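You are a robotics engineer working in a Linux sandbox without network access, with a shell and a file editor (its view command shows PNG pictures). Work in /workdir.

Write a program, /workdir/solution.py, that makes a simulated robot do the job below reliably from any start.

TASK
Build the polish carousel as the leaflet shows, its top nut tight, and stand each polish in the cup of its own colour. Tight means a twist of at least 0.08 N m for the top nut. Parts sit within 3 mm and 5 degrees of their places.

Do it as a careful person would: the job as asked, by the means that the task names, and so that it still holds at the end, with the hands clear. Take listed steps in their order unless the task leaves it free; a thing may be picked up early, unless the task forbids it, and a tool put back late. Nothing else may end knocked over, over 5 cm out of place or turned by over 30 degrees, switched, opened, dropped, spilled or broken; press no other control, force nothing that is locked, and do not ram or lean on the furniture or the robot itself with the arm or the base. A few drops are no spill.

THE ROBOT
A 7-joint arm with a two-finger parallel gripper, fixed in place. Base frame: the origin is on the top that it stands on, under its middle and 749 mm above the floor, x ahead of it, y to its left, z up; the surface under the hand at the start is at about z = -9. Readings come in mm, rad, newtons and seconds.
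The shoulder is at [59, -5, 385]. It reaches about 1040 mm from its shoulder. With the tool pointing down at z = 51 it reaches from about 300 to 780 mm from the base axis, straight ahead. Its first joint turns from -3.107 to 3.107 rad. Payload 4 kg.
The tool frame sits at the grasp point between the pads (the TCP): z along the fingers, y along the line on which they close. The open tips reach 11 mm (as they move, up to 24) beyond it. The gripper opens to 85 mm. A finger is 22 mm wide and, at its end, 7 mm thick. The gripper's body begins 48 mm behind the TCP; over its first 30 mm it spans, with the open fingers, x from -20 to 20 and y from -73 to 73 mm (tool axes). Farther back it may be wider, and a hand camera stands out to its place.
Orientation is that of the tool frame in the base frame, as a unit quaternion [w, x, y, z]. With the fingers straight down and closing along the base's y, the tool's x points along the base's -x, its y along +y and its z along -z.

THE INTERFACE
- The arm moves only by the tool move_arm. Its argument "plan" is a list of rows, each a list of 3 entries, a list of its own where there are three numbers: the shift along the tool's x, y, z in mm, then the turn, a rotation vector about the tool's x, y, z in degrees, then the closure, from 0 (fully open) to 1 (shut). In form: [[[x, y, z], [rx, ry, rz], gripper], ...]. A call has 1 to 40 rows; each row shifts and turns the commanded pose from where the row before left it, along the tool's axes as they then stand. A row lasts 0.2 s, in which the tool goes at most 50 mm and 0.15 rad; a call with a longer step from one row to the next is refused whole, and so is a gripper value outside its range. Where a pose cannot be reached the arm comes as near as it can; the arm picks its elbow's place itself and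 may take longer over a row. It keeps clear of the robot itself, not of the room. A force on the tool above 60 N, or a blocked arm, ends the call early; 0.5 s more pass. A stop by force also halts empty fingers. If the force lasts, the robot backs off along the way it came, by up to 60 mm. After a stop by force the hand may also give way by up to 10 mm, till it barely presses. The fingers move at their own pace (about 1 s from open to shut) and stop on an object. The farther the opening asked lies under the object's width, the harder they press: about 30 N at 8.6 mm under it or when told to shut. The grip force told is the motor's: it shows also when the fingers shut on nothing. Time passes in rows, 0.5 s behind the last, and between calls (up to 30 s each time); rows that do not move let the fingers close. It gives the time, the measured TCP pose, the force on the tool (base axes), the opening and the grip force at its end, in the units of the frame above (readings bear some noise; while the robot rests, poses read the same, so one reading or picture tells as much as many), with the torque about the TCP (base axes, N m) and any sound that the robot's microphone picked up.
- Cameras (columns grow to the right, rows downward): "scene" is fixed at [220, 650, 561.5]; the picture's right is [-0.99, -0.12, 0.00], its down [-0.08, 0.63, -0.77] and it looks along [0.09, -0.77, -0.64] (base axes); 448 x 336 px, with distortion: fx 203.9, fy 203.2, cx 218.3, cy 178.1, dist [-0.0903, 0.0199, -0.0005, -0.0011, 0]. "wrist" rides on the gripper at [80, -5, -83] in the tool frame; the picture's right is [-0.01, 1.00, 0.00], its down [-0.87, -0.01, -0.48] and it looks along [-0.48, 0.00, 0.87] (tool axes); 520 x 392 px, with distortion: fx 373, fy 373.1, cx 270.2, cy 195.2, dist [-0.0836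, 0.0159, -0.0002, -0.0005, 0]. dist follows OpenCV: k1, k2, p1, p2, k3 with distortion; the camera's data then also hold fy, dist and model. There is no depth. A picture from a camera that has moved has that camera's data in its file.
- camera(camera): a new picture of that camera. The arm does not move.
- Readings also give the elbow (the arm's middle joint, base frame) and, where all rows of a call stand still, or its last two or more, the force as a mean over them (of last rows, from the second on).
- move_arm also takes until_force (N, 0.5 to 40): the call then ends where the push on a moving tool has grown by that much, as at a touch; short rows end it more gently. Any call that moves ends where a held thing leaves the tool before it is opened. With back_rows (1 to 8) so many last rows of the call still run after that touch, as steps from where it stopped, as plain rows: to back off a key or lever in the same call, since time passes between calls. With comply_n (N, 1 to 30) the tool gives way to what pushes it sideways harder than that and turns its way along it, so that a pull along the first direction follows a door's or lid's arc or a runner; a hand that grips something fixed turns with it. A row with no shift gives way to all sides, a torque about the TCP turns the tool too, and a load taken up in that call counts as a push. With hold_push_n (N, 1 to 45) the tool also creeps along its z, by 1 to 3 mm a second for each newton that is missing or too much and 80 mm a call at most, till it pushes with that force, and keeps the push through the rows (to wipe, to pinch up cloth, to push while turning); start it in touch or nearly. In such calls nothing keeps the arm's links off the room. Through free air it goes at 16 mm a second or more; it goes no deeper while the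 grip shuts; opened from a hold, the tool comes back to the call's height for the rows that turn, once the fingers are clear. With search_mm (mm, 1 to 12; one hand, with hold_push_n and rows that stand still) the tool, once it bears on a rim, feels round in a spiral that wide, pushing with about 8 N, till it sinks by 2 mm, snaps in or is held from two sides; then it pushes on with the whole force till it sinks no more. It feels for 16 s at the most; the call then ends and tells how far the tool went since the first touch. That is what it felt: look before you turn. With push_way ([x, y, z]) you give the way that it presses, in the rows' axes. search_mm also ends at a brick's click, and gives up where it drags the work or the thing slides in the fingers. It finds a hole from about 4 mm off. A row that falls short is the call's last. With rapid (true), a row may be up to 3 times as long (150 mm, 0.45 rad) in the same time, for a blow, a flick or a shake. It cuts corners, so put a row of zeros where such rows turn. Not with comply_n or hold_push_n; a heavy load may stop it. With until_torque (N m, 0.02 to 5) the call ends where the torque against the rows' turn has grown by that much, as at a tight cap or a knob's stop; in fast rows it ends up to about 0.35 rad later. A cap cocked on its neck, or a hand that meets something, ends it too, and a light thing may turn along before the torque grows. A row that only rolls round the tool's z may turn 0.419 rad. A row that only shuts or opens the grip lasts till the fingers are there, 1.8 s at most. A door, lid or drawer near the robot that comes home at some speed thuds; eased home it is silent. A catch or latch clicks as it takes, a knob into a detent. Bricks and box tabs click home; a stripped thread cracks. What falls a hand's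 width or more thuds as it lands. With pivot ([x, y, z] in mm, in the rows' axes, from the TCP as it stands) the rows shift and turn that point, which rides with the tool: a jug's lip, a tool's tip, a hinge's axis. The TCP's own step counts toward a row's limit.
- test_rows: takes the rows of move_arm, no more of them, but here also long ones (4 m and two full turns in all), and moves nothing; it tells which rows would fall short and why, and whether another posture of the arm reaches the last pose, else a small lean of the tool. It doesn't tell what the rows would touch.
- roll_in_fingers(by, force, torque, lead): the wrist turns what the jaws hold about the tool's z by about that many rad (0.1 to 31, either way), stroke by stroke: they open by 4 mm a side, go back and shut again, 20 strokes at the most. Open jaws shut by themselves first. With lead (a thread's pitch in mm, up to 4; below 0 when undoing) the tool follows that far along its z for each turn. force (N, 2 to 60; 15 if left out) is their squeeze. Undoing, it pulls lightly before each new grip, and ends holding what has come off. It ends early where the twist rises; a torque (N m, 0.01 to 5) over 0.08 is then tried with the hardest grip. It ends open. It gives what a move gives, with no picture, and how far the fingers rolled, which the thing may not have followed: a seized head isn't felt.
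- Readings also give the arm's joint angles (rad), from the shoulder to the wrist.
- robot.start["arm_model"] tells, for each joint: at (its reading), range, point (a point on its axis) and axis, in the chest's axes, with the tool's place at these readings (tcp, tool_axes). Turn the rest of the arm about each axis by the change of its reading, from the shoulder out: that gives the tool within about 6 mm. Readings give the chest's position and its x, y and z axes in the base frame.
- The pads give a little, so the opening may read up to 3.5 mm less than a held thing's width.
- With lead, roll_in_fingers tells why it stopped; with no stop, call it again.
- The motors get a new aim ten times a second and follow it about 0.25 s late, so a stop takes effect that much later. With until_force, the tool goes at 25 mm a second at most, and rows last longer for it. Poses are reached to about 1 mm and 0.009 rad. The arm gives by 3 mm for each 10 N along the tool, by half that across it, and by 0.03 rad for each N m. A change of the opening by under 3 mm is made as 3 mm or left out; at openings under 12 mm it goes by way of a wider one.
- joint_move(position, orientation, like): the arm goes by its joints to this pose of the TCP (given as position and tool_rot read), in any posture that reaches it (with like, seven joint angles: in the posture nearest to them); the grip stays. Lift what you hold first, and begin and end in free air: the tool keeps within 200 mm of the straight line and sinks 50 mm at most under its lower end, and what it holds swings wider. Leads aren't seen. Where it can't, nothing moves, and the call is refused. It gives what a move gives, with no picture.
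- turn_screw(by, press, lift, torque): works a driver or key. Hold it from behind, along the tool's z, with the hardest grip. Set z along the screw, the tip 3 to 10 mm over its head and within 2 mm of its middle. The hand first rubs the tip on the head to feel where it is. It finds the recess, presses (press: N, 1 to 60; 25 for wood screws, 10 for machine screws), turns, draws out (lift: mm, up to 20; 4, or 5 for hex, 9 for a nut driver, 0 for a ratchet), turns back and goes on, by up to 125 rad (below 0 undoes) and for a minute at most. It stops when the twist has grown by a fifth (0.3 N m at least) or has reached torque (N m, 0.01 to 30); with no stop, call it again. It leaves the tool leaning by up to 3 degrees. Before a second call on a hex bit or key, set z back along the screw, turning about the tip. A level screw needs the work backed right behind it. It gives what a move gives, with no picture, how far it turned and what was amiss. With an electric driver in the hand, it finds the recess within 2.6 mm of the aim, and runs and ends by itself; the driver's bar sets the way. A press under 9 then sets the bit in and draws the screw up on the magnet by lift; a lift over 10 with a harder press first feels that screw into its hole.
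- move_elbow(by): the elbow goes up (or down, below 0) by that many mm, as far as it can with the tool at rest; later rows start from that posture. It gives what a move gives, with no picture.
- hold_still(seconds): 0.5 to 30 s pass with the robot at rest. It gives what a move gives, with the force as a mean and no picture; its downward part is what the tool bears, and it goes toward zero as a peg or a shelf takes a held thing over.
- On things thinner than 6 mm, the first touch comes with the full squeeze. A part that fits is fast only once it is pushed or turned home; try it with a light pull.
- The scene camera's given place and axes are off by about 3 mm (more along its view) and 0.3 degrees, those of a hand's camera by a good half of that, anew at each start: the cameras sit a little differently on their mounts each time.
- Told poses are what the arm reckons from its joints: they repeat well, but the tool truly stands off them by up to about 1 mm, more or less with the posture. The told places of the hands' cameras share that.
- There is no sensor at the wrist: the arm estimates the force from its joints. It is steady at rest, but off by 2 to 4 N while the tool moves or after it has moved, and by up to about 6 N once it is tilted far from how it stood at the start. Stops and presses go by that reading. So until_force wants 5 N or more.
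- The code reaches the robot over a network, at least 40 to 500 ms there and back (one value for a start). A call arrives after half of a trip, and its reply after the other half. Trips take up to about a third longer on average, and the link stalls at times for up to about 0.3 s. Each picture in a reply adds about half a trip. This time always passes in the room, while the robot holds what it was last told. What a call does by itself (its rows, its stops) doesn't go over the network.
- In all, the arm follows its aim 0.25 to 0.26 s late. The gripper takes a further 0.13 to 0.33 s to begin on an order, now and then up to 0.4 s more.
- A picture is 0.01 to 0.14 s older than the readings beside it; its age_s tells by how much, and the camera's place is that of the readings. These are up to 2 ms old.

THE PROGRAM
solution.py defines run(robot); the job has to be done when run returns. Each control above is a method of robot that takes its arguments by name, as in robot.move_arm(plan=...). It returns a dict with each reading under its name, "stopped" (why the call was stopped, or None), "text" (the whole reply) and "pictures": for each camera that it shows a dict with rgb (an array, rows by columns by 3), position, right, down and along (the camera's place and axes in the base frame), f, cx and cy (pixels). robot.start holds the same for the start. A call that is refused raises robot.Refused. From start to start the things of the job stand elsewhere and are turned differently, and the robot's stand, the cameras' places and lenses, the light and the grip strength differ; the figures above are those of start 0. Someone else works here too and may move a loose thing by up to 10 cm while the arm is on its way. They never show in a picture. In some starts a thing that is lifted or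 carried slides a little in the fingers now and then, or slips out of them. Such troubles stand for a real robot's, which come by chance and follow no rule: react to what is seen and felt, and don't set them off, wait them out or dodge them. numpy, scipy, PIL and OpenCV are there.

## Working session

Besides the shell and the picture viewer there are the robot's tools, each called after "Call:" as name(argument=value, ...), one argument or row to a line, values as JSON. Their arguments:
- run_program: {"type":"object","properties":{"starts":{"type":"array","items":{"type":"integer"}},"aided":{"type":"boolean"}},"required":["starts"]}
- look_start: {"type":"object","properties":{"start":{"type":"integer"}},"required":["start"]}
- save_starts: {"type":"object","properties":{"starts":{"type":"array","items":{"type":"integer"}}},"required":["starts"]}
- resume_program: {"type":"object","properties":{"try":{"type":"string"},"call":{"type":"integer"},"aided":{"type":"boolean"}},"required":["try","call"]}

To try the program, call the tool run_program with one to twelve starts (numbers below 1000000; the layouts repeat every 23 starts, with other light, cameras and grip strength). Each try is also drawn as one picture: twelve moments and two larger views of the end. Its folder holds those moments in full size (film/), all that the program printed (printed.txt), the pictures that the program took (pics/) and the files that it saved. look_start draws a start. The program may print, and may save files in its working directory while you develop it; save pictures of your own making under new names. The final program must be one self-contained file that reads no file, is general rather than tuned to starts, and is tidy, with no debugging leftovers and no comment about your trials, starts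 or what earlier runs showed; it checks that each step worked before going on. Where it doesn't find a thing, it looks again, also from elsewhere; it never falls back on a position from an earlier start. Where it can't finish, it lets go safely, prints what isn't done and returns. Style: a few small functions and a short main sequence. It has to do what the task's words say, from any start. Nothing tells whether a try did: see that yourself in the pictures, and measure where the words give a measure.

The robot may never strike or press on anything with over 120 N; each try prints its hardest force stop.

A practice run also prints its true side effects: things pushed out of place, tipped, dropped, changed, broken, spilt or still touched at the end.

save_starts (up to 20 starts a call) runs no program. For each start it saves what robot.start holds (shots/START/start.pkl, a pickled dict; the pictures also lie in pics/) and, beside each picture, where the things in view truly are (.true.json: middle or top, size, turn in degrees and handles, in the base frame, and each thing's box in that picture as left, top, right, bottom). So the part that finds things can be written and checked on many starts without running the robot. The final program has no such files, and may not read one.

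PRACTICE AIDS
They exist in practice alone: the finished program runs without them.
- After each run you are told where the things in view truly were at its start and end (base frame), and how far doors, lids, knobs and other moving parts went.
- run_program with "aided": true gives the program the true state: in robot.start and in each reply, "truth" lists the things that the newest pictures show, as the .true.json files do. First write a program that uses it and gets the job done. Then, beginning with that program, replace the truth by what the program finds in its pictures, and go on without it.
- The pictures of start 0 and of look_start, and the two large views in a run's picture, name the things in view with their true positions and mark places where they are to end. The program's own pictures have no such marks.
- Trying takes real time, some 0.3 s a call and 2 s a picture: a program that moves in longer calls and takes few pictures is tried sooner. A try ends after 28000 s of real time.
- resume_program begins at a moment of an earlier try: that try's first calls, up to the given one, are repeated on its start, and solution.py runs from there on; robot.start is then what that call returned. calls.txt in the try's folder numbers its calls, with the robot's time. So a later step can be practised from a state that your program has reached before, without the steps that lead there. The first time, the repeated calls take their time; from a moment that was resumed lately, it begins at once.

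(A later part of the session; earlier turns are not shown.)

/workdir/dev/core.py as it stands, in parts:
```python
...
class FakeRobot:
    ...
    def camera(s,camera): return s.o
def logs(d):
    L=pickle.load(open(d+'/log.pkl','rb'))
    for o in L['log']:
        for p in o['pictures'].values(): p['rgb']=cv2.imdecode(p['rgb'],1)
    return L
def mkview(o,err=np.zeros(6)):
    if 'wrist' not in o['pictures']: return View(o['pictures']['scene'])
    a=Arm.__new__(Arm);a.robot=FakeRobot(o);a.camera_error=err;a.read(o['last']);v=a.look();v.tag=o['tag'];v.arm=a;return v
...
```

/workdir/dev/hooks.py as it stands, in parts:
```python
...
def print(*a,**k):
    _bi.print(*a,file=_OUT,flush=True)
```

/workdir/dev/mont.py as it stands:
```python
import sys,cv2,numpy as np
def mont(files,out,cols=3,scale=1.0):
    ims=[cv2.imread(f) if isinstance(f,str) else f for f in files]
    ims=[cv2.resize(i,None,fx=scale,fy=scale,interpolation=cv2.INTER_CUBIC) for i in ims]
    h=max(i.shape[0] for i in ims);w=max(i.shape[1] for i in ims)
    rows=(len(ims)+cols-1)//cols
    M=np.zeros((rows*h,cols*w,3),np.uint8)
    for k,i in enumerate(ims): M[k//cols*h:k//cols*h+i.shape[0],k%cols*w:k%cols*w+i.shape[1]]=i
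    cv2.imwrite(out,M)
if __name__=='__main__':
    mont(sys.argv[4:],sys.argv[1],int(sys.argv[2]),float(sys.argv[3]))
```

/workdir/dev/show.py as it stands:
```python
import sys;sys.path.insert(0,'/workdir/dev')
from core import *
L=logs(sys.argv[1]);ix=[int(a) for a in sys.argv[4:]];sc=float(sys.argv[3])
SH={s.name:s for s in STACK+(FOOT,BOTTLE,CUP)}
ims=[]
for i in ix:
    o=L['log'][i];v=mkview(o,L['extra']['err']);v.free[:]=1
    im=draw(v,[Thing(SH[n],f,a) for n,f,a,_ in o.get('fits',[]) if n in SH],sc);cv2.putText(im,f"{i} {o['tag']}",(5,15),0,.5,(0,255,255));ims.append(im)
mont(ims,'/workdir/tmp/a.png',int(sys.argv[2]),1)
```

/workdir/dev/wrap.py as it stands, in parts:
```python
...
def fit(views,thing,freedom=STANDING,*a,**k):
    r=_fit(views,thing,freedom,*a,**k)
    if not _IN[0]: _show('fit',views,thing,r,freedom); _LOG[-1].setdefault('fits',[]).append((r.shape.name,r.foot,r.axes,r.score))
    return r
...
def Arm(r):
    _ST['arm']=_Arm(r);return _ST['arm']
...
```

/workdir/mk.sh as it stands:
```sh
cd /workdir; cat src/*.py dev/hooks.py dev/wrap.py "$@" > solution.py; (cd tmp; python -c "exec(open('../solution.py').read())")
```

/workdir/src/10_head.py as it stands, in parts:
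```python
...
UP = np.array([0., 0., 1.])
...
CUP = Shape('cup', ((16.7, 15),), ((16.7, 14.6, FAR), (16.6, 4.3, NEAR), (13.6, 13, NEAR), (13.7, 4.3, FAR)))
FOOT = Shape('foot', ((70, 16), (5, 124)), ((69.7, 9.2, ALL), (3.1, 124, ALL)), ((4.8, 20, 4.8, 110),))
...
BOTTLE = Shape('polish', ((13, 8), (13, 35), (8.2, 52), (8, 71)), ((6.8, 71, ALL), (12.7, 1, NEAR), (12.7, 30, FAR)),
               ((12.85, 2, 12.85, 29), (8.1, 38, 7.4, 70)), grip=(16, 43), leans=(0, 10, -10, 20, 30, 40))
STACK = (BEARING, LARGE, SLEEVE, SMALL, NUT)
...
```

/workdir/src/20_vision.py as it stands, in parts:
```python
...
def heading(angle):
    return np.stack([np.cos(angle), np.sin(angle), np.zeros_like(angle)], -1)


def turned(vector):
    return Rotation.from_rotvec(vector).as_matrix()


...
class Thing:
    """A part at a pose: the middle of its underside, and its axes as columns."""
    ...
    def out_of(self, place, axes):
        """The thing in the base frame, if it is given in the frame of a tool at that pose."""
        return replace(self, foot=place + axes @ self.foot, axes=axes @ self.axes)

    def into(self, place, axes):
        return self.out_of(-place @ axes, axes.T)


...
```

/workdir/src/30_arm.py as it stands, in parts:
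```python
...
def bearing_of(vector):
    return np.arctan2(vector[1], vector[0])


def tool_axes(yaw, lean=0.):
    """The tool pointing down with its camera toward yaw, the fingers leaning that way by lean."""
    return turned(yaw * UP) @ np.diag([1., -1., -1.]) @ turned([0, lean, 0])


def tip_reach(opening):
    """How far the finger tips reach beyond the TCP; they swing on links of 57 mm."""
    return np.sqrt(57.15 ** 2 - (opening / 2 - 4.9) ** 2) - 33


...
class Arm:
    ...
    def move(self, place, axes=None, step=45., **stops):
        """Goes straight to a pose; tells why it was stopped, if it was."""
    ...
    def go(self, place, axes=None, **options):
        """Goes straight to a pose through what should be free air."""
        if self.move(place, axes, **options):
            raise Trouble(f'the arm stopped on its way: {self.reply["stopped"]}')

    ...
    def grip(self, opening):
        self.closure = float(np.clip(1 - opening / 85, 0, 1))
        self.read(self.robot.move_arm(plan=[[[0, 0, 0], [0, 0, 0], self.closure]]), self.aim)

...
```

View /workdir/tmp/a.png

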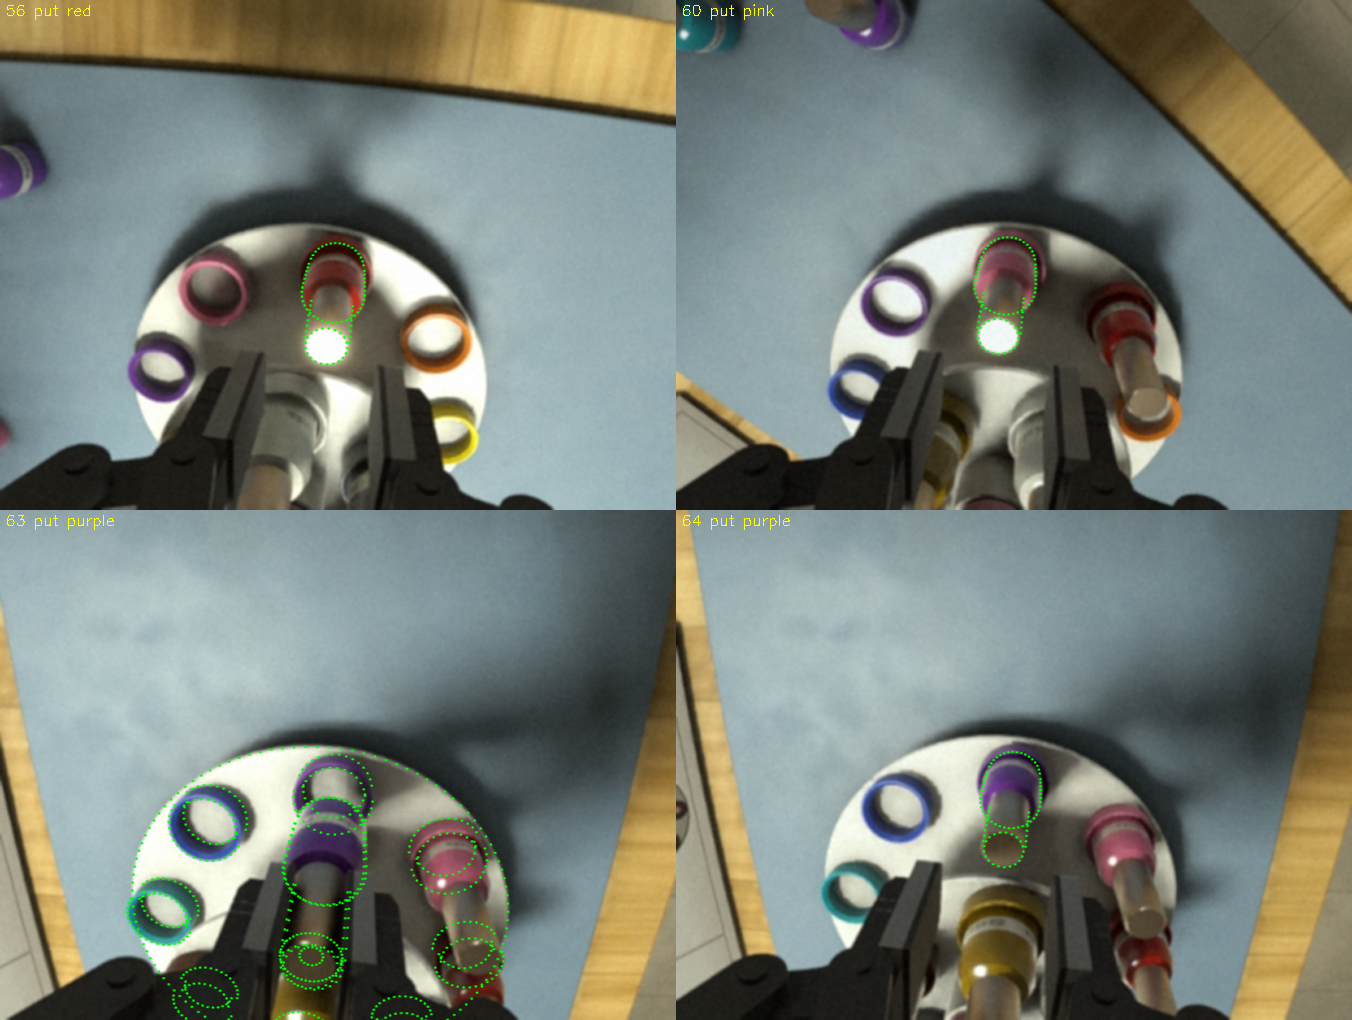

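```bash
cd /workdir; for s in 105 106 107 108 109 110; do echo S$s; sed -n '/refit foot S.*local=.*17[0-9]\.[0-9]\]/,/take large/p' runs/018_start$s/trace.txt | head -24 | sed "s/move_arm //; s/'//g; s/, /,/g; s/t=[0-9.]* //; s/Mz=[-0-9.]* //" | grep -v pic | cut -c1-90 | awk 'NR==1||NR>7' | grep -B1 'SEAT\|refit foot' | grep -v '^--'; done
```

```text
S105
    refit foot S s=0.70 at=[474.0,327.0,9.0] dtool=[0.1,-0.4,-0.0] rot=[0.0,-0.0,0.0] loca
  #68 {plan: 22} p=[474.7,327.2,102.2] F=[-2.6,-2.8,17.0] w=17.9  
SEAT push 44.2 [-2.6,-2.8,17.0]
  #72 {plan: 18} p=[477.6,331.8,86.3] F=[-6.4,-2.6,46.6] w=17.6  
SEAT push 26.1 [-6.4,-2.6,46.6]
  #73 {plan: 10} p=[478.5,330.9,86.7] F=[1.1,-2.1,4.4] w=17.9 stopped in row 4: the force 
SEAT push 26.5 [1.1,-2.1,4.4]
S106
    refit foot S s=0.65 at=[510.8,102.6,3.4] dtool=[0.4,-0.2,0.1] rot=[-0.0,0.0,0.0] local
  #96 {plan: 22} p=[512.5,102.4,97.8] F=[-5.1,0.4,19.9] w=17.9  
SEAT push 45.4 [-5.1,0.4,19.9]
  #100 {plan: 18} p=[508.2,101.5,62.8] F=[-4.2,-1.2,24.4] w=17.9  
SEAT push 8.2 [-4.2,-1.2,24.4]
  #101 {plan: 4} p=[508.0,101.5,54.1] F=[-5.6,-3.5,28.2] w=18.2  
SEAT push -0.5 [-5.6,-3.5,28.2]
S107
    refit foot S s=0.70 at=[443.6,315.6,8.8] dtool=[-0.3,0.2,0.0] rot=[-0.0,-0.0,-0.0] loc
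  #68 {plan: 22} p=[443.8,316.7,106.9] F=[-8.2,-6.2,29.3] w=18.9  
SEAT push 49.1 [-8.2,-6.2,29.3]
  #72 {plan: 19} p=[441.9,314.7,73.2] F=[-9.9,-7.7,34.2] w=18.9  
SEAT push 13.2 [-9.9,-7.7,34.2]
  #73 {plan: 6} p=[441.9,314.7,59.5] F=[-10.0,-6.8,36.9] w=18.9  
SEAT push -0.5 [-10.0,-6.8,36.9]
S108
S109
S110
    refit foot S s=0.58 at=[486.7,161.3,7.0] dtool=[0.2,-0.0,0.0] rot=[0.0,0.0,-0.0] local
  #68 {plan: 22} p=[487.3,161.4,104.4] F=[-5.6,-2.1,27.3] w=17.9  
SEAT push 48.4 [-5.6,-2.1,27.3]
  #72 {plan: 19} p=[484.3,160.1,70.9] F=[-5.9,-2.2,32.6] w=18.3  
SEAT push 12.7 [-5.9,-2.2,32.6]
  #73 {plan: 6} p=[484.4,160.3,57.7] F=[-9.3,-2.9,38.0] w=18.3  
SEAT push -0.5 [-9.3,-2.9,38.0]
```

```bash
cd /workdir; grep '#6[2-9] \|#7[0-4] ' runs/018_start105/trace.txt | cut -c1-130;  grep '#6[5-9] \|#7[0-4] ' runs/018_start107/trace.txt | cut -c1-130; grep -n 'pic' runs/018_start105/trace.txt | sed -n 14,18p;  python dev/show.py runs/018_start105 2 1.3 14 15
```

```text
  #62 move_arm {'plan': 39, 'until_force': 8} t=114.0 p=[473.6, 328.0, 141.8] F=[-0.4, -0.2, 0.5] Mz=0.04 w=42.0 stopped in row 9:
  #63 move_arm {'plan': 1} t=114.8 p=[473.6, 328.0, 141.8] F=[-0.4, -0.2, 0.2] Mz=0.03 w=42.0  
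  #64 move_arm {'plan': 1} t=115.9 p=[473.6, 328.0, 141.8] F=[-0.7, -0.3, 0.3] Mz=0.04 w=56.0  
  #65 move_arm {'plan': 1} t=116.7 p=[473.4, 327.6, 157.4] F=[-1.1, -0.2, 0.2] Mz=0.19 w=56.0  
  #66 move_arm {'plan': 1} t=117.4 p=[474.1, 326.9, 156.8] F=[-0.7, -0.2, 0.0] Mz=0.05 w=56.0  
  #67 move_arm {'plan': 1} t=118.8 p=[474.0, 326.9, 156.8] F=[-0.6, -0.1, 0.0] Mz=0.05 w=17.9  
  #68 move_arm {'plan': 22} t=123.7 p=[474.7, 327.2, 102.2] F=[-2.6, -2.8, 17.0] Mz=0.23 w=17.9  
  #69 move_arm {'plan': 3} t=124.9 p=[473.7, 326.5, 107.9] F=[-0.1, -0.2, -0.3] Mz=-0.01 w=17.9  
  #70 move_arm {'plan': 4} t=126.5 p=[471.3, 325.0, 109.7] F=[0.2, -0.6, 1.2] Mz=0.06 w=17.9  
  #71 move_arm {'plan': 1} t=127.3 p=[471.2, 325.1, 109.2] F=[0.8, -0.4, 1.1] Mz=0.1 w=17.9  
  #72 move_arm {'plan': 18} t=131.6 p=[477.6, 331.8, 86.3] F=[-6.4, -2.6, 46.6] Mz=0.05 w=17.6  
  #73 move_arm {'plan': 10} t=132.9 p=[478.5, 330.9, 86.7] F=[1.1, -2.1, 4.4] Mz=0.06 w=17.9 stopped in row 4: the force on the to
  #74 move_arm {'plan': 2} t=134.3 p=[478.0, 332.0, 90.9] F=[-0.3, -0.5, 0.8] Mz=0.1 w=18.8  {'stops so far': '1, the hardest at 6
  #65 move_arm {'plan': 1} t=138.0 p=[443.1, 316.1, 156.7] F=[0.0, -2.7, 2.2] Mz=0.04 w=56.2  
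  #66 move_arm {'plan': 1} t=139.0 p=[443.5, 316.4, 156.9] F=[-2.4, -0.7, 1.3] Mz=-0.04 w=56.2  
  #67 move_arm {'plan': 1} t=140.7 p=[443.5, 316.4, 156.6] F=[-2.2, -0.7, 1.4] Mz=-0.02 w=18.5  
  #68 move_arm {'plan': 22} t=145.9 p=[443.8, 316.7, 106.9] F=[-8.2, -6.2, 29.3] Mz=0.23 w=18.9  
  #69 move_arm {'plan': 4} t=147.6 p=[443.3, 316.1, 112.0] F=[-0.4, -0.5, 2.9] Mz=-0.06 w=18.5  
  #70 move_arm {'plan': 4} t=149.6 p=[441.3, 313.8, 113.5] F=[-4.6, 0.2, 3.4] Mz=-0.27 w=18.5  
  #71 move_arm {'plan': 1} t=150.6 p=[441.3, 314.1, 113.3] F=[-4.5, 0.2, 3.3] Mz=-0.24 w=18.5  
  #72 move_arm {'plan': 19} t=155.3 p=[441.9, 314.7, 73.2] F=[-9.9, -7.7, 34.2] Mz=0.07 w=18.9  
  #73 move_arm {'plan': 6} t=157.3 p=[441.9, 314.7, 59.5] F=[-10.0, -6.8, 36.9] Mz=-0.15 w=18.9  
  #74 move_arm {'plan': 4} t=159.0 p=[441.0, 314.1, 65.0] F=[-3.3, 1.0, 3.1] Mz=-0.32 w=18.5  
65:  #55 pic 13 wrist
73:  #60 pic 14 wrist
97:  #75 pic 15 wrist
98:  #76 pic 16 scene
104:  #81 pic 17 wrist
```

View /workdir/tmp/a.png

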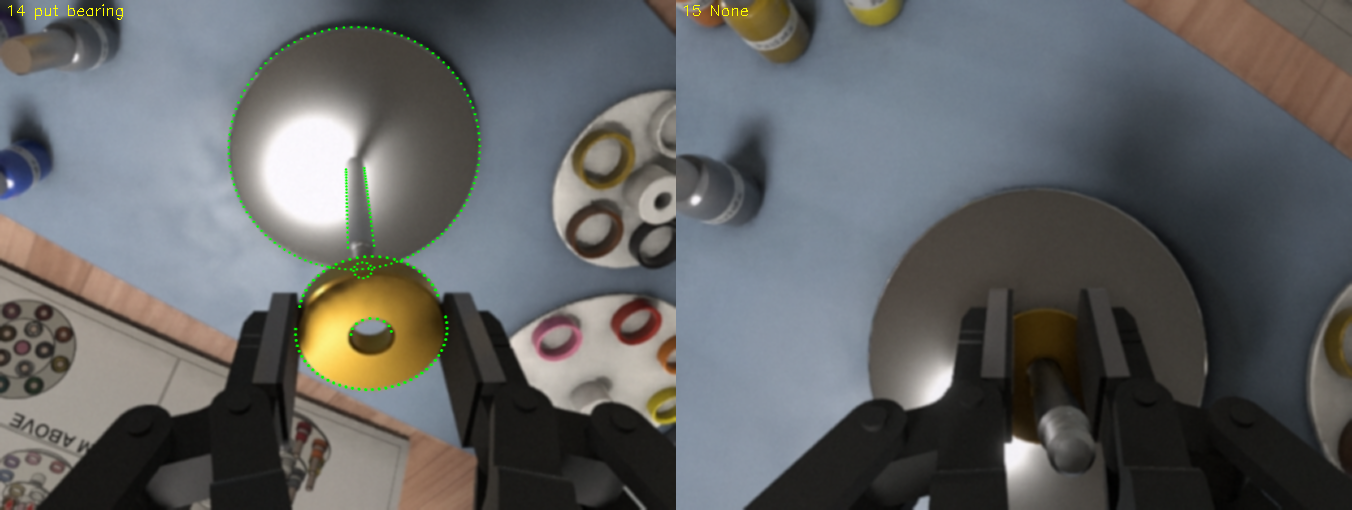

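```bash
cd /workdir; cat > dev/x1.py <<'E'
def _run(robot):
    robot.start['pictures']=robot.camera(camera='wrist')['pictures']
    arm=Arm(robot);arm.closure=1-18/85
    post=np.array([474.,327,9]);seated=34
    out=heading(bearing_of(post-arm.shoulder));R=np.array([out,np.cross(UP,out),UP])
    axes = tool_axes(bearing_of(post - arm.shoulder), .55)
    tips = axes @ [-11, 0, tip_reach(18)]
    arm.go(np.append(post[:2], seated+49) - tips, axes)
    for i in range(14):
        st=arm.move(arm.aim[0]-4*UP,step=3)
        tp=arm.place+arm.axes@[-11,0,tip_reach(18)]
        robot.camera(camera='wrist');t=robot.truth['bronze bearing']
        _bi.print(i,(R@(tp-post)).round(1),(R@(arm.place-arm.aim[0])).round(1),(R@arm.reply['wrist_force']).round(1),np.degrees(R@Rotation.from_matrix(arm.axes@axes.T).as_rotvec()).round(1),t['centre'],t.get('tilt'),bool(st))
        if st:break
E
sh mk.sh dev/x1.py
```

```text
(no output)
```

Call:
resume_program(
  try="018_start105",
  call=69,
  aided=true,
)

```text
start 105: the program ran to its end; ended at 140 s after 26 calls; force stops 1, the hardest at 62 N; side effects: carousel bearing is still touched; picture: runs/019_start105/film.png
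truly, at the start (base frame, mm): bronze bearing middle [599.0, 10.0, 13.0], turned 137.0 degrees; spacer sleeve middle [598.0, 85.0, 26.0], turned 118.0 degrees; red display polish middle [588.0, 541.0, 44.0], turned -137.0 degrees; orange display polish middle [506.0, 556.0, 44.0], turned 104.0 degrees; yellow display polish middle [554.0, 488.0, 44.0], turned -114.0 degrees; green display polish middle [335.0, 573.0, 44.0], turned 121.0 degrees; teal display polish middle [562.0, 589.0, 44.0], turned 109.0 degrees; blue display polish middle [355.0, 481.0, 44.0], turned 139.0 degrees; purple display polish middle [413.0, 523.0, 44.0], turned 80.0 degrees; pink display polish middle [476.0, 647.0, 44.0], turned -137.0 degrees; large tier middle [441.0, 60.0, 22.0], turned 118.0 degrees; white display polish middle [411.0, 675.0, 44.0], turned -28.0 degrees; grey display polish middle [441.0, 477.0, 44.0], turned 114.0 degrees; black display polish middle [439.0, 590.0, 44.0], turned -78.0 degrees; brown display polish middle [574.0, 662.0, 44.0], turned 164.0 degrees; gold display polish middle [513.0, 512.0, 44.0], turned 100.0 degrees
truly, at the end (base frame, mm): bronze bearing middle [474.0, 327.0, 69.0], turned 169.0 degrees; red display polish middle [588.0, 541.0, 44.0], turned -137.0 degrees; orange display polish middle [506.0, 556.0, 44.0], turned 104.0 degrees; yellow display polish middle [554.0, 488.0, 44.0], turned -114.0 degrees; green display polish middle [335.0, 573.0, 44.0], turned 121.0 degrees; teal display polish middle [562.0, 589.0, 44.0], turned 109.0 degrees; blue display polish middle [355.0, 481.0, 44.0], turned 139.0 degrees; purple display polish middle [413.0, 523.0, 44.0], turned 80.0 degrees; pink display polish middle [476.0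, 647.0, 44.0], turned -137.0 degrees; large tier middle [441.0, 60.0, 22.0], turned 118.0 degrees; white display polish middle [411.0, 675.0, 44.0], turned -28.0 degrees; grey display polish middle [441.0, 477.0, 44.0], turned 114.0 degrees; black display polish middle [439.0, 590.0, 44.0], turned -78.0 degrees; brown display polish middle [574.0, 662.0, 44.0], turned 164.0 degrees; gold display polish middle [513.0, 512.0, 44.0], turned 100.0 degrees; small tier middle [572.0, 178.0, 22.0], turned 118.0 degrees
0 [ 0.5  0.2 70.6] [0.4 0.2 0.6] [ 1.2 -0.9  1.8] [-0.1 -0.   0.1] [474.0, 328.0, 74.0] 0 False
1 [ 0.4  0.2 69. ] [0.3 0.2 3. ] [-0.6 -0.8  7.5] [-0.1 -0.2  0.2] [474.0, 328.0, 74.0] 0 False
2 [ 0.7  0.2 68.6] [0.5 0.2 6.6] [-2.7 -0.9 14.2] [-0.  -0.3  0.2] [474.0, 327.0, 73.0] 4 False
3 [ 2.   0.  67.6] [1.8 0.1 9.6] [-3.7 -1.  18.3] [-0.1 -0.4  0.2] [473.0, 327.0, 72.0] 10 False
4 [ 3.7  0.3 67.1] [ 3.4  0.2 13.1] [-3.2 -1.2 23.4] [ 0.  -0.8  0.2] [473.0, 327.0, 72.0] 10 False
5 [ 4.8  0.6 66.8] [ 4.2  0.6 16.7] [-3.9 -1.7 28.5] [ 0.1 -1.1  0.2] [474.0, 327.0, 72.0] 10 False
6 [ 5.8  0.8 66. ] [ 5.1  0.7 19.9] [-5.2 -0.6 35. ] [ 0.  -1.5  0.2] [474.0, 327.0, 72.0] 10 False
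7 [ 9.9  1.  64.5] [ 9.1  0.8 22.4] [-1.5 -1.  36. ] [ 0.3 -1.9  0.2] [473.0, 327.0, 71.0] 10 False
8 [10.5  1.7 63.6] [ 9.6  1.7 25.5] [-4.4  0.1 41.2] [ 0.1 -2.   0.3] [473.0, 327.0, 70.0] 10 False
9 [10.6  1.9 63.1] [0. 0. 0.] [-7.2  0.6 48.7] [ 0.2 -2.2  0.3] [474.0, 327.0, 70.0] 10 False
10 [10.5  1.9 62.5] [-0.2  0.1  3.4] [-9.3  0.6 54.3] [ 0.  -2.3  0.3] [474.0, 327.0, 70.0] 10 False
11 [10.2  1.8 63. ] [0. 0. 0.] [-1.5 -1.   7.5] [ 0.  -2.6  0.3] [474.0, 327.0, 69.0] 10 True
```

```bash
cd /workdir; cat > dev/x1.py <<'E'
def _run(robot):
    robot.start['pictures']=robot.camera(camera='wrist')['pictures']
    arm=Arm(robot);arm.closure=1-18/85
    post=np.array([474.,327,9]);seated=34
    out=heading(bearing_of(post-arm.shoulder));R=np.array([out,np.cross(UP,out),UP])
    axes = tool_axes(bearing_of(post - arm.shoulder), .55)
    tips = axes @ [-11, 0, tip_reach(18)]
    line=np.append(post[:2], seated+49) - tips-1.5*out
    arm.go(line, axes)
    for i in range(22):
        side=(line-arm.place+.5*np.array(arm.reply['wrist_force']))*[1,1,0]*.8
        st=arm.move(arm.aim[0]-4*UP+side,step=3)
        tp=arm.place+arm.axes@[-11,0,tip_reach(18)]
        robot.camera(camera='wrist');t=robot.truth['bronze bearing']
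        _bi.print(i,(R@(tp-post)).round(1),(R@(arm.place-arm.aim[0])).round(1),(R@arm.reply['wrist_force']).round(1),t.get('tilt'),bool(st))
        if st or tp[2]<25:break
E
sh mk.sh dev/x1.py
```

```text
(no output)
```

Call:
resume_program(
  try="018_start105",
  call=69,
  aided=true,
)

```text
start 105: the program ran to its end; ended at 150 s after 44 calls; force stops 1, the hardest at 60 N; side effects: carousel bearing is still touched; picture: runs/020_start105/film.png
truly, at the start (base frame, mm): bronze bearing middle [599.0, 10.0, 13.0], turned 137.0 degrees; spacer sleeve middle [598.0, 85.0, 26.0], turned 118.0 degrees; red display polish middle [588.0, 541.0, 44.0], turned -137.0 degrees; orange display polish middle [506.0, 556.0, 44.0], turned 104.0 degrees; yellow display polish middle [554.0, 488.0, 44.0], turned -114.0 degrees; green display polish middle [335.0, 573.0, 44.0], turned 121.0 degrees; teal display polish middle [562.0, 589.0, 44.0], turned 109.0 degrees; blue display polish middle [355.0, 481.0, 44.0], turned 139.0 degrees; purple display polish middle [413.0, 523.0, 44.0], turned 80.0 degrees; pink display polish middle [476.0, 647.0, 44.0], turned -137.0 degrees; large tier middle [441.0, 60.0, 22.0], turned 118.0 degrees; white display polish middle [411.0, 675.0, 44.0], turned -28.0 degrees; grey display polish middle [441.0, 477.0, 44.0], turned 114.0 degrees; black display polish middle [439.0, 590.0, 44.0], turned -78.0 degrees; brown display polish middle [574.0, 662.0, 44.0], turned 164.0 degrees; gold display polish middle [513.0, 512.0, 44.0], turned 100.0 degrees
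truly, at the end (base frame, mm): bronze bearing middle [474.0, 328.0, 29.0], turned 174.0 degrees; spacer sleeve middle [598.0, 85.0, 26.0], turned 118.0 degrees; red display polish middle [588.0, 541.0, 44.0], turned -137.0 degrees; orange display polish middle [506.0, 556.0, 44.0], turned 104.0 degrees; yellow display polish middle [554.0, 488.0, 44.0], turned -114.0 degrees; green display polish middle [335.0, 573.0, 44.0], turned 121.0 degrees; teal display polish middle [562.0, 589.0, 44.0], turned 109.0 degrees; blue display polish middle [355.0, 481.0, 44.0], turned 139.0 degrees; purple display polish middle [413.0, 523.0, 44.0], turned 80.0 degrees; pink display polish middle [476.0, 647.0, 44.0], turned -137.0 degrees; large tier middle [441.0, 60.0, 22.0], turned 118.0 degrees; white display polish middle [411.0, 675.0, 44.0], turned -28.0 degrees; grey display polish middle [441.0, 477.0, 44.0], turned 114.0 degrees; black display polish middle [439.0, 590.0, 44.0], turned -78.0 degrees; brown display polish middle [574.0, 662.0, 44.0], turned 164.0 degrees; gold display polish middle [513.0, 512.0, 44.0], turned 100.0 degrees
0 [-0.7 -1.4 70.1] [0.3 0.  0.1] [ 1.3 -0.8  1.5] 0 False
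1 [-0.3 -0.8 69.1] [ 0.8 -0.2  3.1] [-0.9 -2.2  7.3] 1 False
2 [-0.4 -0.8 69. ] [1.8 0.1 7. ] [-0.6 -1.4 13.4] 1 False
3 [-0.2 -1.  68. ] [ 2.8 -0.2 10. ] [-1.2 -1.5 18.6] 8 False
4 [ 0.2 -0.7 63.7] [4.3 0.  9.7] [ 0.2 -1.5 17.3] 10 False
5 [-0.1 -0.5 60.5] [ 5.   0.3 10.4] [ 0.7 -2.1 17.7] 9 False
6 [-0.4 -0.8 56. ] [ 5.1  0.5 10. ] [ 0.6 -0.9 18. ] 3 False
7 [-1.2 -0.8 52.1] [ 4.6  0.2 10.1] [-0.2 -2.3 18.1] 4 False
8 [-1.2 -0.9 47.5] [4.5 0.3 9.5] [-0.8 -1.2 17.8] 5 False
9 [-1.7 -0.9 43.3] [4.3 0.1 9.3] [-0.9 -1.  17.4] 11 False
10 [-1.5 -0.5 40.3] [ 4.3  0.2 10.3] [-1.4 -1.7 19.2] 11 False
11 [-1.8 -0.5 36.2] [ 4.3  0.5 10.2] [-1.5 -1.5 18.3] 11 False
12 [-1.6 -0.8 32.2] [ 4.5  0.4 10.2] [-0.7 -0.2 18.5] 11 False
13 [-1.4 -0.7 27.9] [4.5 0.  9.9] [-0.6 -0.9 16.8] 9 False
14 [-0.6 -0.7 25. ] [ 5.2 -0.2 10.9] [ 0.4 -1.  18.9] 0 False
15 [-0.6 -0.7 24.9] [ 5.3 -0.3 14.8] [-2.4 -0.9 26.4] 0 False
16 [-0.5 -0.5 24.8] [ 6.5 -0.3 18.7] [-3.9 -1.2 33.5] 0 False
17 [-0.5 -0.4 24.8] [ 8.2 -0.2 22.7] [-3.9 -1.4 39.8] 0 False
18 [-0.5 -0.4 24.7] [ 9.7  0.1 26.6] [-5.2 -0.4 46.6] 0 False
19 [-0.3 -1.1 24.6] [0. 0. 0.] [-5.1 -1.7 52.9] 0 False
20 [-1.5 -0.6 24.9] [0. 0. 0.] [-1.4 -1.1  5.2] 0 True
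```

```bash
cd /workdir; sed -n '/== put top nut/,/== take white/p' runs/018_start110/trace.txt | cut -c1-330;  grep -h roll_in runs/018_start10[6-9]/trace.txt | cut -c1-8,80-330; cat dev/core.py
```

```text
== put top nut
  #146 move_arm {'plan': 4} t=282.4 p=[492.1, 8.8, 187.8] F=[-0.1, 0.4, -0.7] Mz=-0.07 w=26.9  
  #147 joint_move {'like': [0.37, 0.61, 0.0, 1.78, 0.01, 0.74, -0.0]} t=286.2 p=[486.8, 161.8, 188.3] F=[1.6, 0.5, -1.8] Mz=-0.08 w=26.9  
  #148 move_arm {'plan': 1} t=287.2 p=[485.9, 161.5, 183.6] F=[0.2, -1.1, 0.3] Mz=-0.02 w=26.9  
  #149 pic 31 wrist
    fit top nut S s=0.43 at=[485.7, 162.3, 156.3] dtool=[-0.1, -0.9, -0.0] rot=[0.0, 0.0, -0.1] local=[0.1, -1.0, 27.3]
    fit top nut G s=0.64 at=[485.2, 162.1, 154.8] dtool=[-0.6, 0.0, 1.5] rot=[0.0, 2.1, -0.0] local=[-0.4, -1.0, 28.8]
  #150 move_arm {'plan': 3} t=289.1 p=[486.2, 160.8, 161.7] F=[0.5, -1.1, -0.5] Mz=0.16 w=26.9  
  #151 move_arm {'plan': 8, 'until_force': 8} t=290.9 p=[487.2, 161.2, 154.1] F=[3.6, 0.5, -1.3] Mz=0.08 w=26.9 stopped in row 5: TOUCH 
SEAT top nut [0.3 0.  8.8] h 119.8
  #152 move_arm {'plan': 1} t=291.9 p=[487.2, 161.1, 154.1] F=[5.6, 0.3, -1.5] Mz=0.09 w=26.9  
  #153 roll_in_fingers {'by': 25, 'force': 20, 'torque': 0.16, 'lead': 1.25} t=357.2 p=[486.7, 161.0, 151.5] F=[2.1, 0.2, -1.3] Mz=-0.05 w=41.0  {'fingers rolled': 16.232, 'strokes': 6}
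  #154 roll_in_fingers {'by': 25, 'force': 20, 'torque': 0.16, 'lead': 1.25} t=418.2 p=[486.6, 161.4, 150.3] F=[1.1, 0.3, -2.0] Mz=0.1 w=41.0  {'fingers rolled': 12.566, 'strokes': 5}
  #155 roll_in_fingers {'by': 25, 'force': 20, 'torque': 0.16, 'lead': 1.25} t=472.4 p=[486.5, 161.9, 149.4] F=[1.5, -0.9, -1.2] Mz=-0.01 w=41.0 the twist at the wrist rose to the torque asked for {'fingers rolled': 8.762, 'strokes': 5}
  #156 move_arm {'plan': 1} t=473.4 p=[486.5, 161.9, 149.4] F=[1.5, -1.0, -1.1] Mz=-0.02 w=41.0  
  #157 move_arm {'plan': 4} t=475.1 p=[486.5, 161.5, 204.7] F=[1.0, 0.8, -0.5] Mz=0.02 w=41.0  
  #158 pic 32 wrist
    refit top nut U s=0.44 at=[486.8, 160.7, 118.8] dtool=[1.3, -0.5, -0.9] rot=[0.0, 0.0, -0.0] local=[0.3, -1.0, 85.9]
== take white
  #181 r367.1 p=[510.1, 102.9, 146.9] F=[-0.8, -0.5, 0.6] Mz=-0.15 w=40.3  {'fingers rolled': 16.232, 'strokes': 6}
  #182 r427.4 p=[511.1, 102.4, 144.6] F=[-0.3, 1.0, 0.3] Mz=-0.17 w=40.3  {'fingers rolled': 12.566, 'strokes': 5}
  #183 r482.2 p=[510.6, 102.7, 144.0] F=[-1.0, 0.2, -0.7] Mz=-0.46 w=39.5 the twist at the wrist rose to the torque asked for {'fingers rolled': 8.762, 'strokes': 5}
  #153 r366.8 p=[443.9, 315.8, 152.4] F=[-0.4, -0.4, 2.3] Mz=-0.16 w=40.7  {'fingers rolled': 16.057, 'strokes': 6}
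  #154 r427.8 p=[443.9, 316.1, 150.2] F=[-0.2, -1.2, 3.9] Mz=0.06 w=40.7  {'fingers rolled': 12.566, 'strokes': 5}
  #155 r482.7 p=[443.7, 315.9, 148.7] F=[-1.9, -0.6, 0.5] Mz=0.09 w=40.7 the twist at the wrist rose to the torque asked for {'fingers rolled': 8.762, 'strokes': 5}
  #153 r345.2 p=[520.9, 117.5, 151.7] F=[-2.8, 1.1, -0.2] Mz=-0.04 w=40.8  {'fingers rolled': 16.232, 'strokes': 6}
  #154 r407.1 p=[521.2, 117.5, 149.7] F=[-0.7, 3.4, -1.3] Mz=0.01 w=40.3  {'fingers rolled': 12.566, 'strokes': 5}
  #155 r461.7 p=[520.8, 117.4, 147.6] F=[-1.5, 0.4, -0.3] Mz=-0.1 w=39.6 the twist at the wrist rose to the torque asked for {'fingers rolled': 8.762, 'strokes': 5}
  #154 r336.5 p=[499.1, 37.3, 152.5] F=[-1.9, -0.5, -2.5] Mz=-0.1 w=40.9  {'fingers rolled': 16.232, 'strokes': 6}
  #155 r396.8 p=[499.0, 37.1, 149.7] F=[0.7, -0.4, -3.5] Mz=-0.11 w=40.3  {'fingers rolled': 12.566, 'strokes': 5}
  #156 r451.6 p=[498.6, 37.3, 148.3] F=[-0.5, 0.3, -3.9] Mz=-0.12 w=39.7 the twist at the wrist rose to the torque asked for {'fingers rolled': 8.762, 'strokes': 5}
import glob
for _f in sorted(glob.glob('/workdir/src/*.py')): exec(compile(open(_f).read(),_f,'exec'))
import json,pickle,time
from geo import load
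from mont import mont
def draw(view,things,scale=2,im=None):
    if im is None:
        im=view.rgb[:,:,::-1].astype(np.uint8).copy(); im[view.free==0,2]=90
        im=cv2.resize(im,None,fx=scale,fy=scale,interpolation=cv2.INTER_CUBIC)
    for t in things:
        pcs=[outline(t.shape,t.foot,t.axes[:,2],view,2)]
        if t.shape.cups: pcs.append(outline(CUP,t.cup_feet(),t.axes[:,2],view,3))
        for _,px,_,l in pcs:
            for p in px[l>0]:
                if abs(p).max()<2000: cv2.circle(im,tuple(np.rint(((p+.5)*scale-.5)*16).astype(int).tolist()),10,(0,255,0),-1,cv2.LINE_AA,4)
    return im
class FakeRobot:
    def __init__(s,o): s.o=o
    def camera(s,camera): return s.o
def logs(d):
    L=pickle.load(open(d+'/log.pkl','rb'))
    for o in L['log']:
        for p in o['pictures'].values(): p['rgb']=cv2.imdecode(p['rgb'],1)
    return L
def mkview(o,err=np.zeros(6)):
    if 'wrist' not in o['pictures']: return View(o['pictures']['scene'])
    a=Arm.__new__(Arm);a.robot=FakeRobot(o);a.camera_error=err;a.read(o['last']);v=a.look();v.tag=o['tag'];v.arm=a;return v
def shape_of(n):
    for k,s in (('polish',BOTTLE),('bearing',BEARING),('sleeve',SLEEVE),('large',LARGE),('small',SMALL),('nut',NUT),('foot',FOOT)):
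        if k in n: return s
def true_things(T):
    return {n:Thing(shape_of(n),np.r_[t['centre'][:2],t['foot_top_z'][0]],turned(np.radians(t['yaw']-90)*UP)) for n,t in T.items() if shape_of(n)}
```

```bash
cd /workdir; cat > dev/x1.py <<'E'
def _run(robot):
    robot.start['pictures']=robot.camera(camera='wrist')['pictures']
    arm=Arm(robot);arm.closure=1-41/85
    def tr():
        robot.camera(camera='scene');robot.camera(camera='wrist');return {n[:9]:(t['centre'][2],t['yaw']) for n,t in robot.truth.items() if 'polish' not in n}
    def sweep(n,d):
        r=[]
        for i in range(n):
            arm.move(arm.aim[0],arm.aim[1]@turned([0,0,np.radians(d)]));o=robot.hold_still(seconds=.5);r.append(o['moment'][2])
            if 'heard' in arm.reply: r.append(arm.reply['heard'])
        _bi.print(d,r)
    _bi.print(tr())
    sweep(6,2);sweep(6,-2)
    arm.grip(10)
    sweep(10,-1);_bi.print(tr());sweep(20,2);_bi.print(tr());sweep(12,-2)
    arm.grip(41)
E
sh mk.sh dev/x1.py
```

```text
(no output)
```

Call:
resume_program(
  try="018_start110",
  call=156,
  aided=true,
)

```text
start 110: the program ran to its end; ended at 608 s after 117 calls; force stops 0; side effects: none; picture: runs/021_start110/film.png
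truly, at the start (base frame, mm): bronze bearing middle [795.0, 26.0, 11.0], turned -51.0 degrees; spacer sleeve middle [749.0, 58.0, 24.0], turned 8.0 degrees; red display polish middle [282.0, 167.0, 42.0], turned 29.0 degrees; orange display polish middle [378.0, 385.0, 42.0], turned -177.0 degrees; yellow display polish middle [248.0, 279.0, 42.0], turned 81.0 degrees; green display polish middle [289.0, 433.0, 42.0], turned 122.0 degrees; teal display polish middle [336.0, 348.0, 42.0], turned -54.0 degrees; blue display polish middle [267.0, 352.0, 42.0], turned 98.0 degrees; purple display polish middle [423.0, 347.0, 42.0], turned -37.0 degrees; pink display polish middle [258.0, 234.0, 42.0], turned -58.0 degrees; large tier middle [661.0, -43.0, 20.0], turned 166.0 degrees; white display polish middle [325.0, 409.0, 42.0], turned 53.0 degrees; grey display polish middle [224.0, 362.0, 42.0], turned 36.0 degrees; black display polish middle [312.0, 252.0, 42.0], turned -78.0 degrees; brown display polish middle [346.0, 309.0, 42.0], turned 2.0 degrees; gold display polish middle [333.0, 217.0, 42.0], turned 138.0 degrees
truly, at the end (base frame, mm): red display polish middle [282.0, 167.0, 42.0], turned 29.0 degrees; orange display polish middle [378.0, 385.0, 42.0], turned -177.0 degrees; yellow display polish middle [248.0, 279.0, 42.0], turned 81.0 degrees; green display polish middle [289.0, 433.0, 42.0], turned 122.0 degrees; teal display polish middle [336.0, 348.0, 42.0], turned -54.0 degrees; blue display polish middle [267.0, 352.0, 42.0], turned 98.0 degrees; purple display polish middle [423.0, 347.0, 42.0], turned -37.0 degrees; pink display polish middle [258.0, 234.0, 42.0], turned -58.0 degrees; large tier middle [485.0, 161.0, 45.0], turned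 133.0 degrees; white display polish middle [325.0, 409.0, 42.0], turned 53.0 degrees; grey display polish middle [224.0, 362.0, 42.0], turned 36.0 degrees; black display polish middle [312.0, 252.0, 42.0], turned -78.0 degrees; brown display polish middle [346.0, 309.0, 42.0], turned 2.0 degrees; gold display polish middle [333.0, 217.0, 42.0], turned 138.0 degrees; small tier middle [486.0, 161.0, 105.0], turned 144.0 degrees; top nut middle [486.0, 161.0, 130.0], turned -136.0 degrees
{'bronze be': (27.0, -31.0), 'spacer sl': (75.0, 24.0), 'large tie': (45.0, 134.0), 'small tie': (105.0, 144.0), 'top nut': (130.0, -156.0)}
2 [0.11, 0.0, -0.01, 0.13, -0.14, 0.0]
-2 [0.1, 0.0, -0.02, 0.03, -0.01, 0.06]
-1 [-0.19, -0.04, -0.02, -0.13, 0.08, -0.05, 0.01, -0.09, 0.1, -0.05]
{'bronze be': (27.0, -31.0), 'spacer sl': (75.0, 24.0), 'large tie': (45.0, 134.0), 'small tie': (105.0, 145.0), 'top nut': (130.0, -148.0)}
2 [0.1, 0.05, 0.13, 0.25, 0.15, 0.31, 0.35, 0.3, 0.09, 0.22, 0.2, 0.17, 0.08, 0.27, 0.24, 0.19, 0.12, 0.35, 0.35, 0.37]
{'bronze be': (27.0, -31.0), 'spacer sl': (75.0, 24.0), 'large tie': (45.0, 133.0), 'small tie': (105.0, 144.0), 'top nut': (130.0, -159.0)}
-2 [-0.13, -0.07, -0.15, -0.03, -0.12, -0.14, -0.07, -0.05, -0.14, -0.14, -0.05, -0.02]
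```

```bash
cd /workdir; cat > dev/x1.py <<'E'
def _run(robot):
    robot.start['pictures']=robot.camera(camera='wrist')['pictures']
    arm=Arm(robot);arm.closure=1-41/85
    def tr():
        robot.camera(camera='wrist');return robot.truth['top nut']['yaw']
    def sweep(n,d):
        r=[]
        for i in range(n):
            arm.move(arm.aim[0],arm.aim[1]@turned([0,0,np.radians(d)]));r.append(arm.reply['moment'][2])
            if 'heard' in arm.reply: _bi.print(arm.reply['heard'])
        return r
    y=[tr()]
    base=np.mean([sweep(8,-2)+sweep(8,2) for _ in range(12)],0)
    arm.grip(10);R=[]
    for i in range(24):
        a=sweep(8,-2)
        if i%8==0:y.append(tr())
        R.append(a+sweep(8,2))
        if i%8==0:y.append(tr())
    _bi.print(base.round(2),np.mean(R,0).round(2),y)
    y=[tr()]
    arm.move(arm.aim[0],arm.aim[1]@turned([0,0,.6]));y.append(tr())
    arm.grip(41);y.append(tr());robot.hold_still(seconds=30);y.append(tr());_bi.print(y)
E
sh mk.sh dev/x1.py
```

```text
(no output)
```

Call:
resume_program(
  try="018_start110",
  call=156,
  aided=true,
)

```text
start 110: the program ran to its end; ended at 1111 s after 592 calls; force stops 0; side effects: none; picture: runs/022_start110/film.png
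truly, at the start (base frame, mm): bronze bearing middle [795.0, 26.0, 11.0], turned -51.0 degrees; spacer sleeve middle [749.0, 58.0, 24.0], turned 8.0 degrees; red display polish middle [282.0, 167.0, 42.0], turned 29.0 degrees; orange display polish middle [378.0, 385.0, 42.0], turned -177.0 degrees; yellow display polish middle [248.0, 279.0, 42.0], turned 81.0 degrees; green display polish middle [289.0, 433.0, 42.0], turned 122.0 degrees; teal display polish middle [336.0, 348.0, 42.0], turned -54.0 degrees; blue display polish middle [267.0, 352.0, 42.0], turned 98.0 degrees; purple display polish middle [423.0, 347.0, 42.0], turned -37.0 degrees; pink display polish middle [258.0, 234.0, 42.0], turned -58.0 degrees; large tier middle [661.0, -43.0, 20.0], turned 166.0 degrees; white display polish middle [325.0, 409.0, 42.0], turned 53.0 degrees; grey display polish middle [224.0, 362.0, 42.0], turned 36.0 degrees; black display polish middle [312.0, 252.0, 42.0], turned -78.0 degrees; brown display polish middle [346.0, 309.0, 42.0], turned 2.0 degrees; gold display polish middle [333.0, 217.0, 42.0], turned 138.0 degrees
truly, at the end (base frame, mm): red display polish middle [282.0, 167.0, 42.0], turned 29.0 degrees; orange display polish middle [378.0, 385.0, 42.0], turned -177.0 degrees; yellow display polish middle [248.0, 279.0, 42.0], turned 81.0 degrees; green display polish middle [289.0, 433.0, 42.0], turned 122.0 degrees; teal display polish middle [336.0, 348.0, 42.0], turned -54.0 degrees; blue display polish middle [267.0, 352.0, 42.0], turned 98.0 degrees; purple display polish middle [423.0, 347.0, 42.0], turned -37.0 degrees; pink display polish middle [258.0, 234.0, 42.0], turned -58.0 degrees; large tier middle [485.0, 162.0, 45.0], turned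 92.0 degrees; white display polish middle [325.0, 409.0, 42.0], turned 53.0 degrees; grey display polish middle [224.0, 362.0, 42.0], turned 36.0 degrees; black display polish middle [312.0, 252.0, 42.0], turned -78.0 degrees; brown display polish middle [346.0, 309.0, 42.0], turned 2.0 degrees; gold display polish middle [333.0, 217.0, 42.0], turned 138.0 degrees; small tier middle [486.0, 161.0, 105.0], turned 103.0 degrees; top nut middle [486.0, 161.0, 130.0], turned 159.0 degrees
[-0.    0.03  0.06  0.    0.05  0.03  0.03  0.03  0.06  0.08 -0.    0.02
  0.    0.02  0.03 -0.01] [-0.12 -0.11 -0.11 -0.14 -0.1  -0.08 -0.06 -0.04  0.14  0.14  0.15  0.14
  0.18  0.15  0.28  0.37] [-156.0, -141.0, -156.0, -147.0, -159.0, -150.0, -165.0]
[-167.0, 159.0, 159.0, 159.0]
```

```bash
cd /workdir; cat > dev/t_slide.py <<'E'
import sys;sys.path.insert(0,'/workdir/dev')
from core import *
SH={s.name:s for s in STACK+(FOOT,BOTTLE,CUP)}
R={}
W=(3,3,3,.003,.1,.003)
for d in sys.argv[1:]:
    L=logs(d);lg=L['log']
    for i,o in enumerate(lg[:-1]):
        if o['tag'] and o['tag'].startswith('take') and lg[i+1]['tag'] and lg[i+1]['tag'].startswith('put'):
            v0,v1=mkview(o,L['extra']['err']),mkview(lg[i+1],L['extra']['err'])
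            n,f,a,s=o['fits'][0];t=Thing(SH[n],f,a);h=t.into(v0.arm.place,v0.arm.axes)
            row=[]
            for v in v0,v1:
                g=fit([v],fit([v],h.out_of(v.arm.place,v.arm.axes)),W,v.arm.axes);q=g.into(v.arm.place,v.arm.axes)
                row+=[*(q.foot-h.foot)[[0,2]],np.degrees(Rotation.from_matrix(q.axes@h.axes.T).as_rotvec()[1]),g.score]
            g=h.out_of(v.arm.place,v.arm.axes)
            row+=list(np.array(row[4:7])-row[:3])
            row+=[fit([v],replace(g,foot=g.foot-dz*UP)).score for dz in (-3,0,3,6,9)]
            R.setdefault(n,[]).append(row)
np.set_printoptions(precision=2,suppress=True,linewidth=200)
for n,r in R.items():
    print(n,len(r));print(' mean',np.mean(r,0));print(' sd  ',np.std(r,0))
    if n=='polish':print(' min ',np.min(r,0));print(' max ',np.max(r,0))
E
python dev/t_slide.py runs/018_start1{06,07,08,09,10}
```

```text
bearing 5
 mean [-2.32  2.08  1.1   0.62 -0.37  0.04  0.86  0.7   1.96 -2.04 -0.24  0.38  0.67  0.41  0.23  0.19]
 sd   [1.25 0.99 2.12 0.02 0.39 0.38 0.7  0.07 1.18 1.18 2.44 0.04 0.08 0.09 0.08 0.12]
large tier 5
 mean [ 0.15 -0.46 -0.17  0.58  0.24 -0.6  -0.14  0.62  0.08 -0.14  0.03  0.23  0.51  0.22  0.2   0.18]
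 sd   [0.06 0.18 0.2  0.01 0.37 0.46 0.14 0.01 0.37 0.48 0.17 0.03 0.05 0.01 0.01 0.02]
sleeve 5
 mean [-0.58  1.91  1.77  0.55 -0.52  0.96 -0.83  0.64  0.06 -0.95 -2.6   0.45  0.42  0.42  0.36  0.18]
 sd   [0.9  0.14 0.52 0.02 1.06 0.95 0.83 0.04 0.58 0.92 1.13 0.05 0.05 0.08 0.12 0.02]
small tier 5
 mean [ 0.24 -0.42  0.23  0.57  0.1  -0.14  0.29  0.54 -0.14  0.28  0.06  0.24  0.47  0.25  0.22  0.19]
 sd   [0.11 0.16 0.19 0.04 0.23 0.24 0.26 0.05 0.27 0.35 0.21 0.03 0.1  0.02 0.03 0.01]
top nut 5
 mean [-0.48  1.21  2.71  0.58 -0.67  1.19  2.27  0.68 -0.19 -0.02 -0.44  0.49  0.45  0.33  0.16  0.14]
 sd   [0.14 0.28 0.24 0.03 0.27 0.86 0.37 0.07 0.35 0.9  0.52 0.04 0.04 0.03 0.04 0.03]
polish 65
 mean [-0.43  1.13  0.47  0.56 -0.69  1.55  0.49  0.54 -0.26  0.42  0.02  0.44  0.46  0.39  0.3   0.26]
 sd   [0.23 0.51 0.27 0.04 0.72 1.17 0.59 0.07 0.72 1.36 0.68 0.08 0.07 0.07 0.06 0.05]
 min  [-1.1  -0.43 -0.11  0.45 -2.36 -2.18 -1.45  0.3  -1.74 -3.36 -2.11  0.17  0.17  0.2   0.09  0.07]
 max  [0.24 2.01 0.96 0.63 1.26 4.73 2.04 0.65 1.58 4.02 1.89 0.64 0.56 0.56 0.43 0.43]
```

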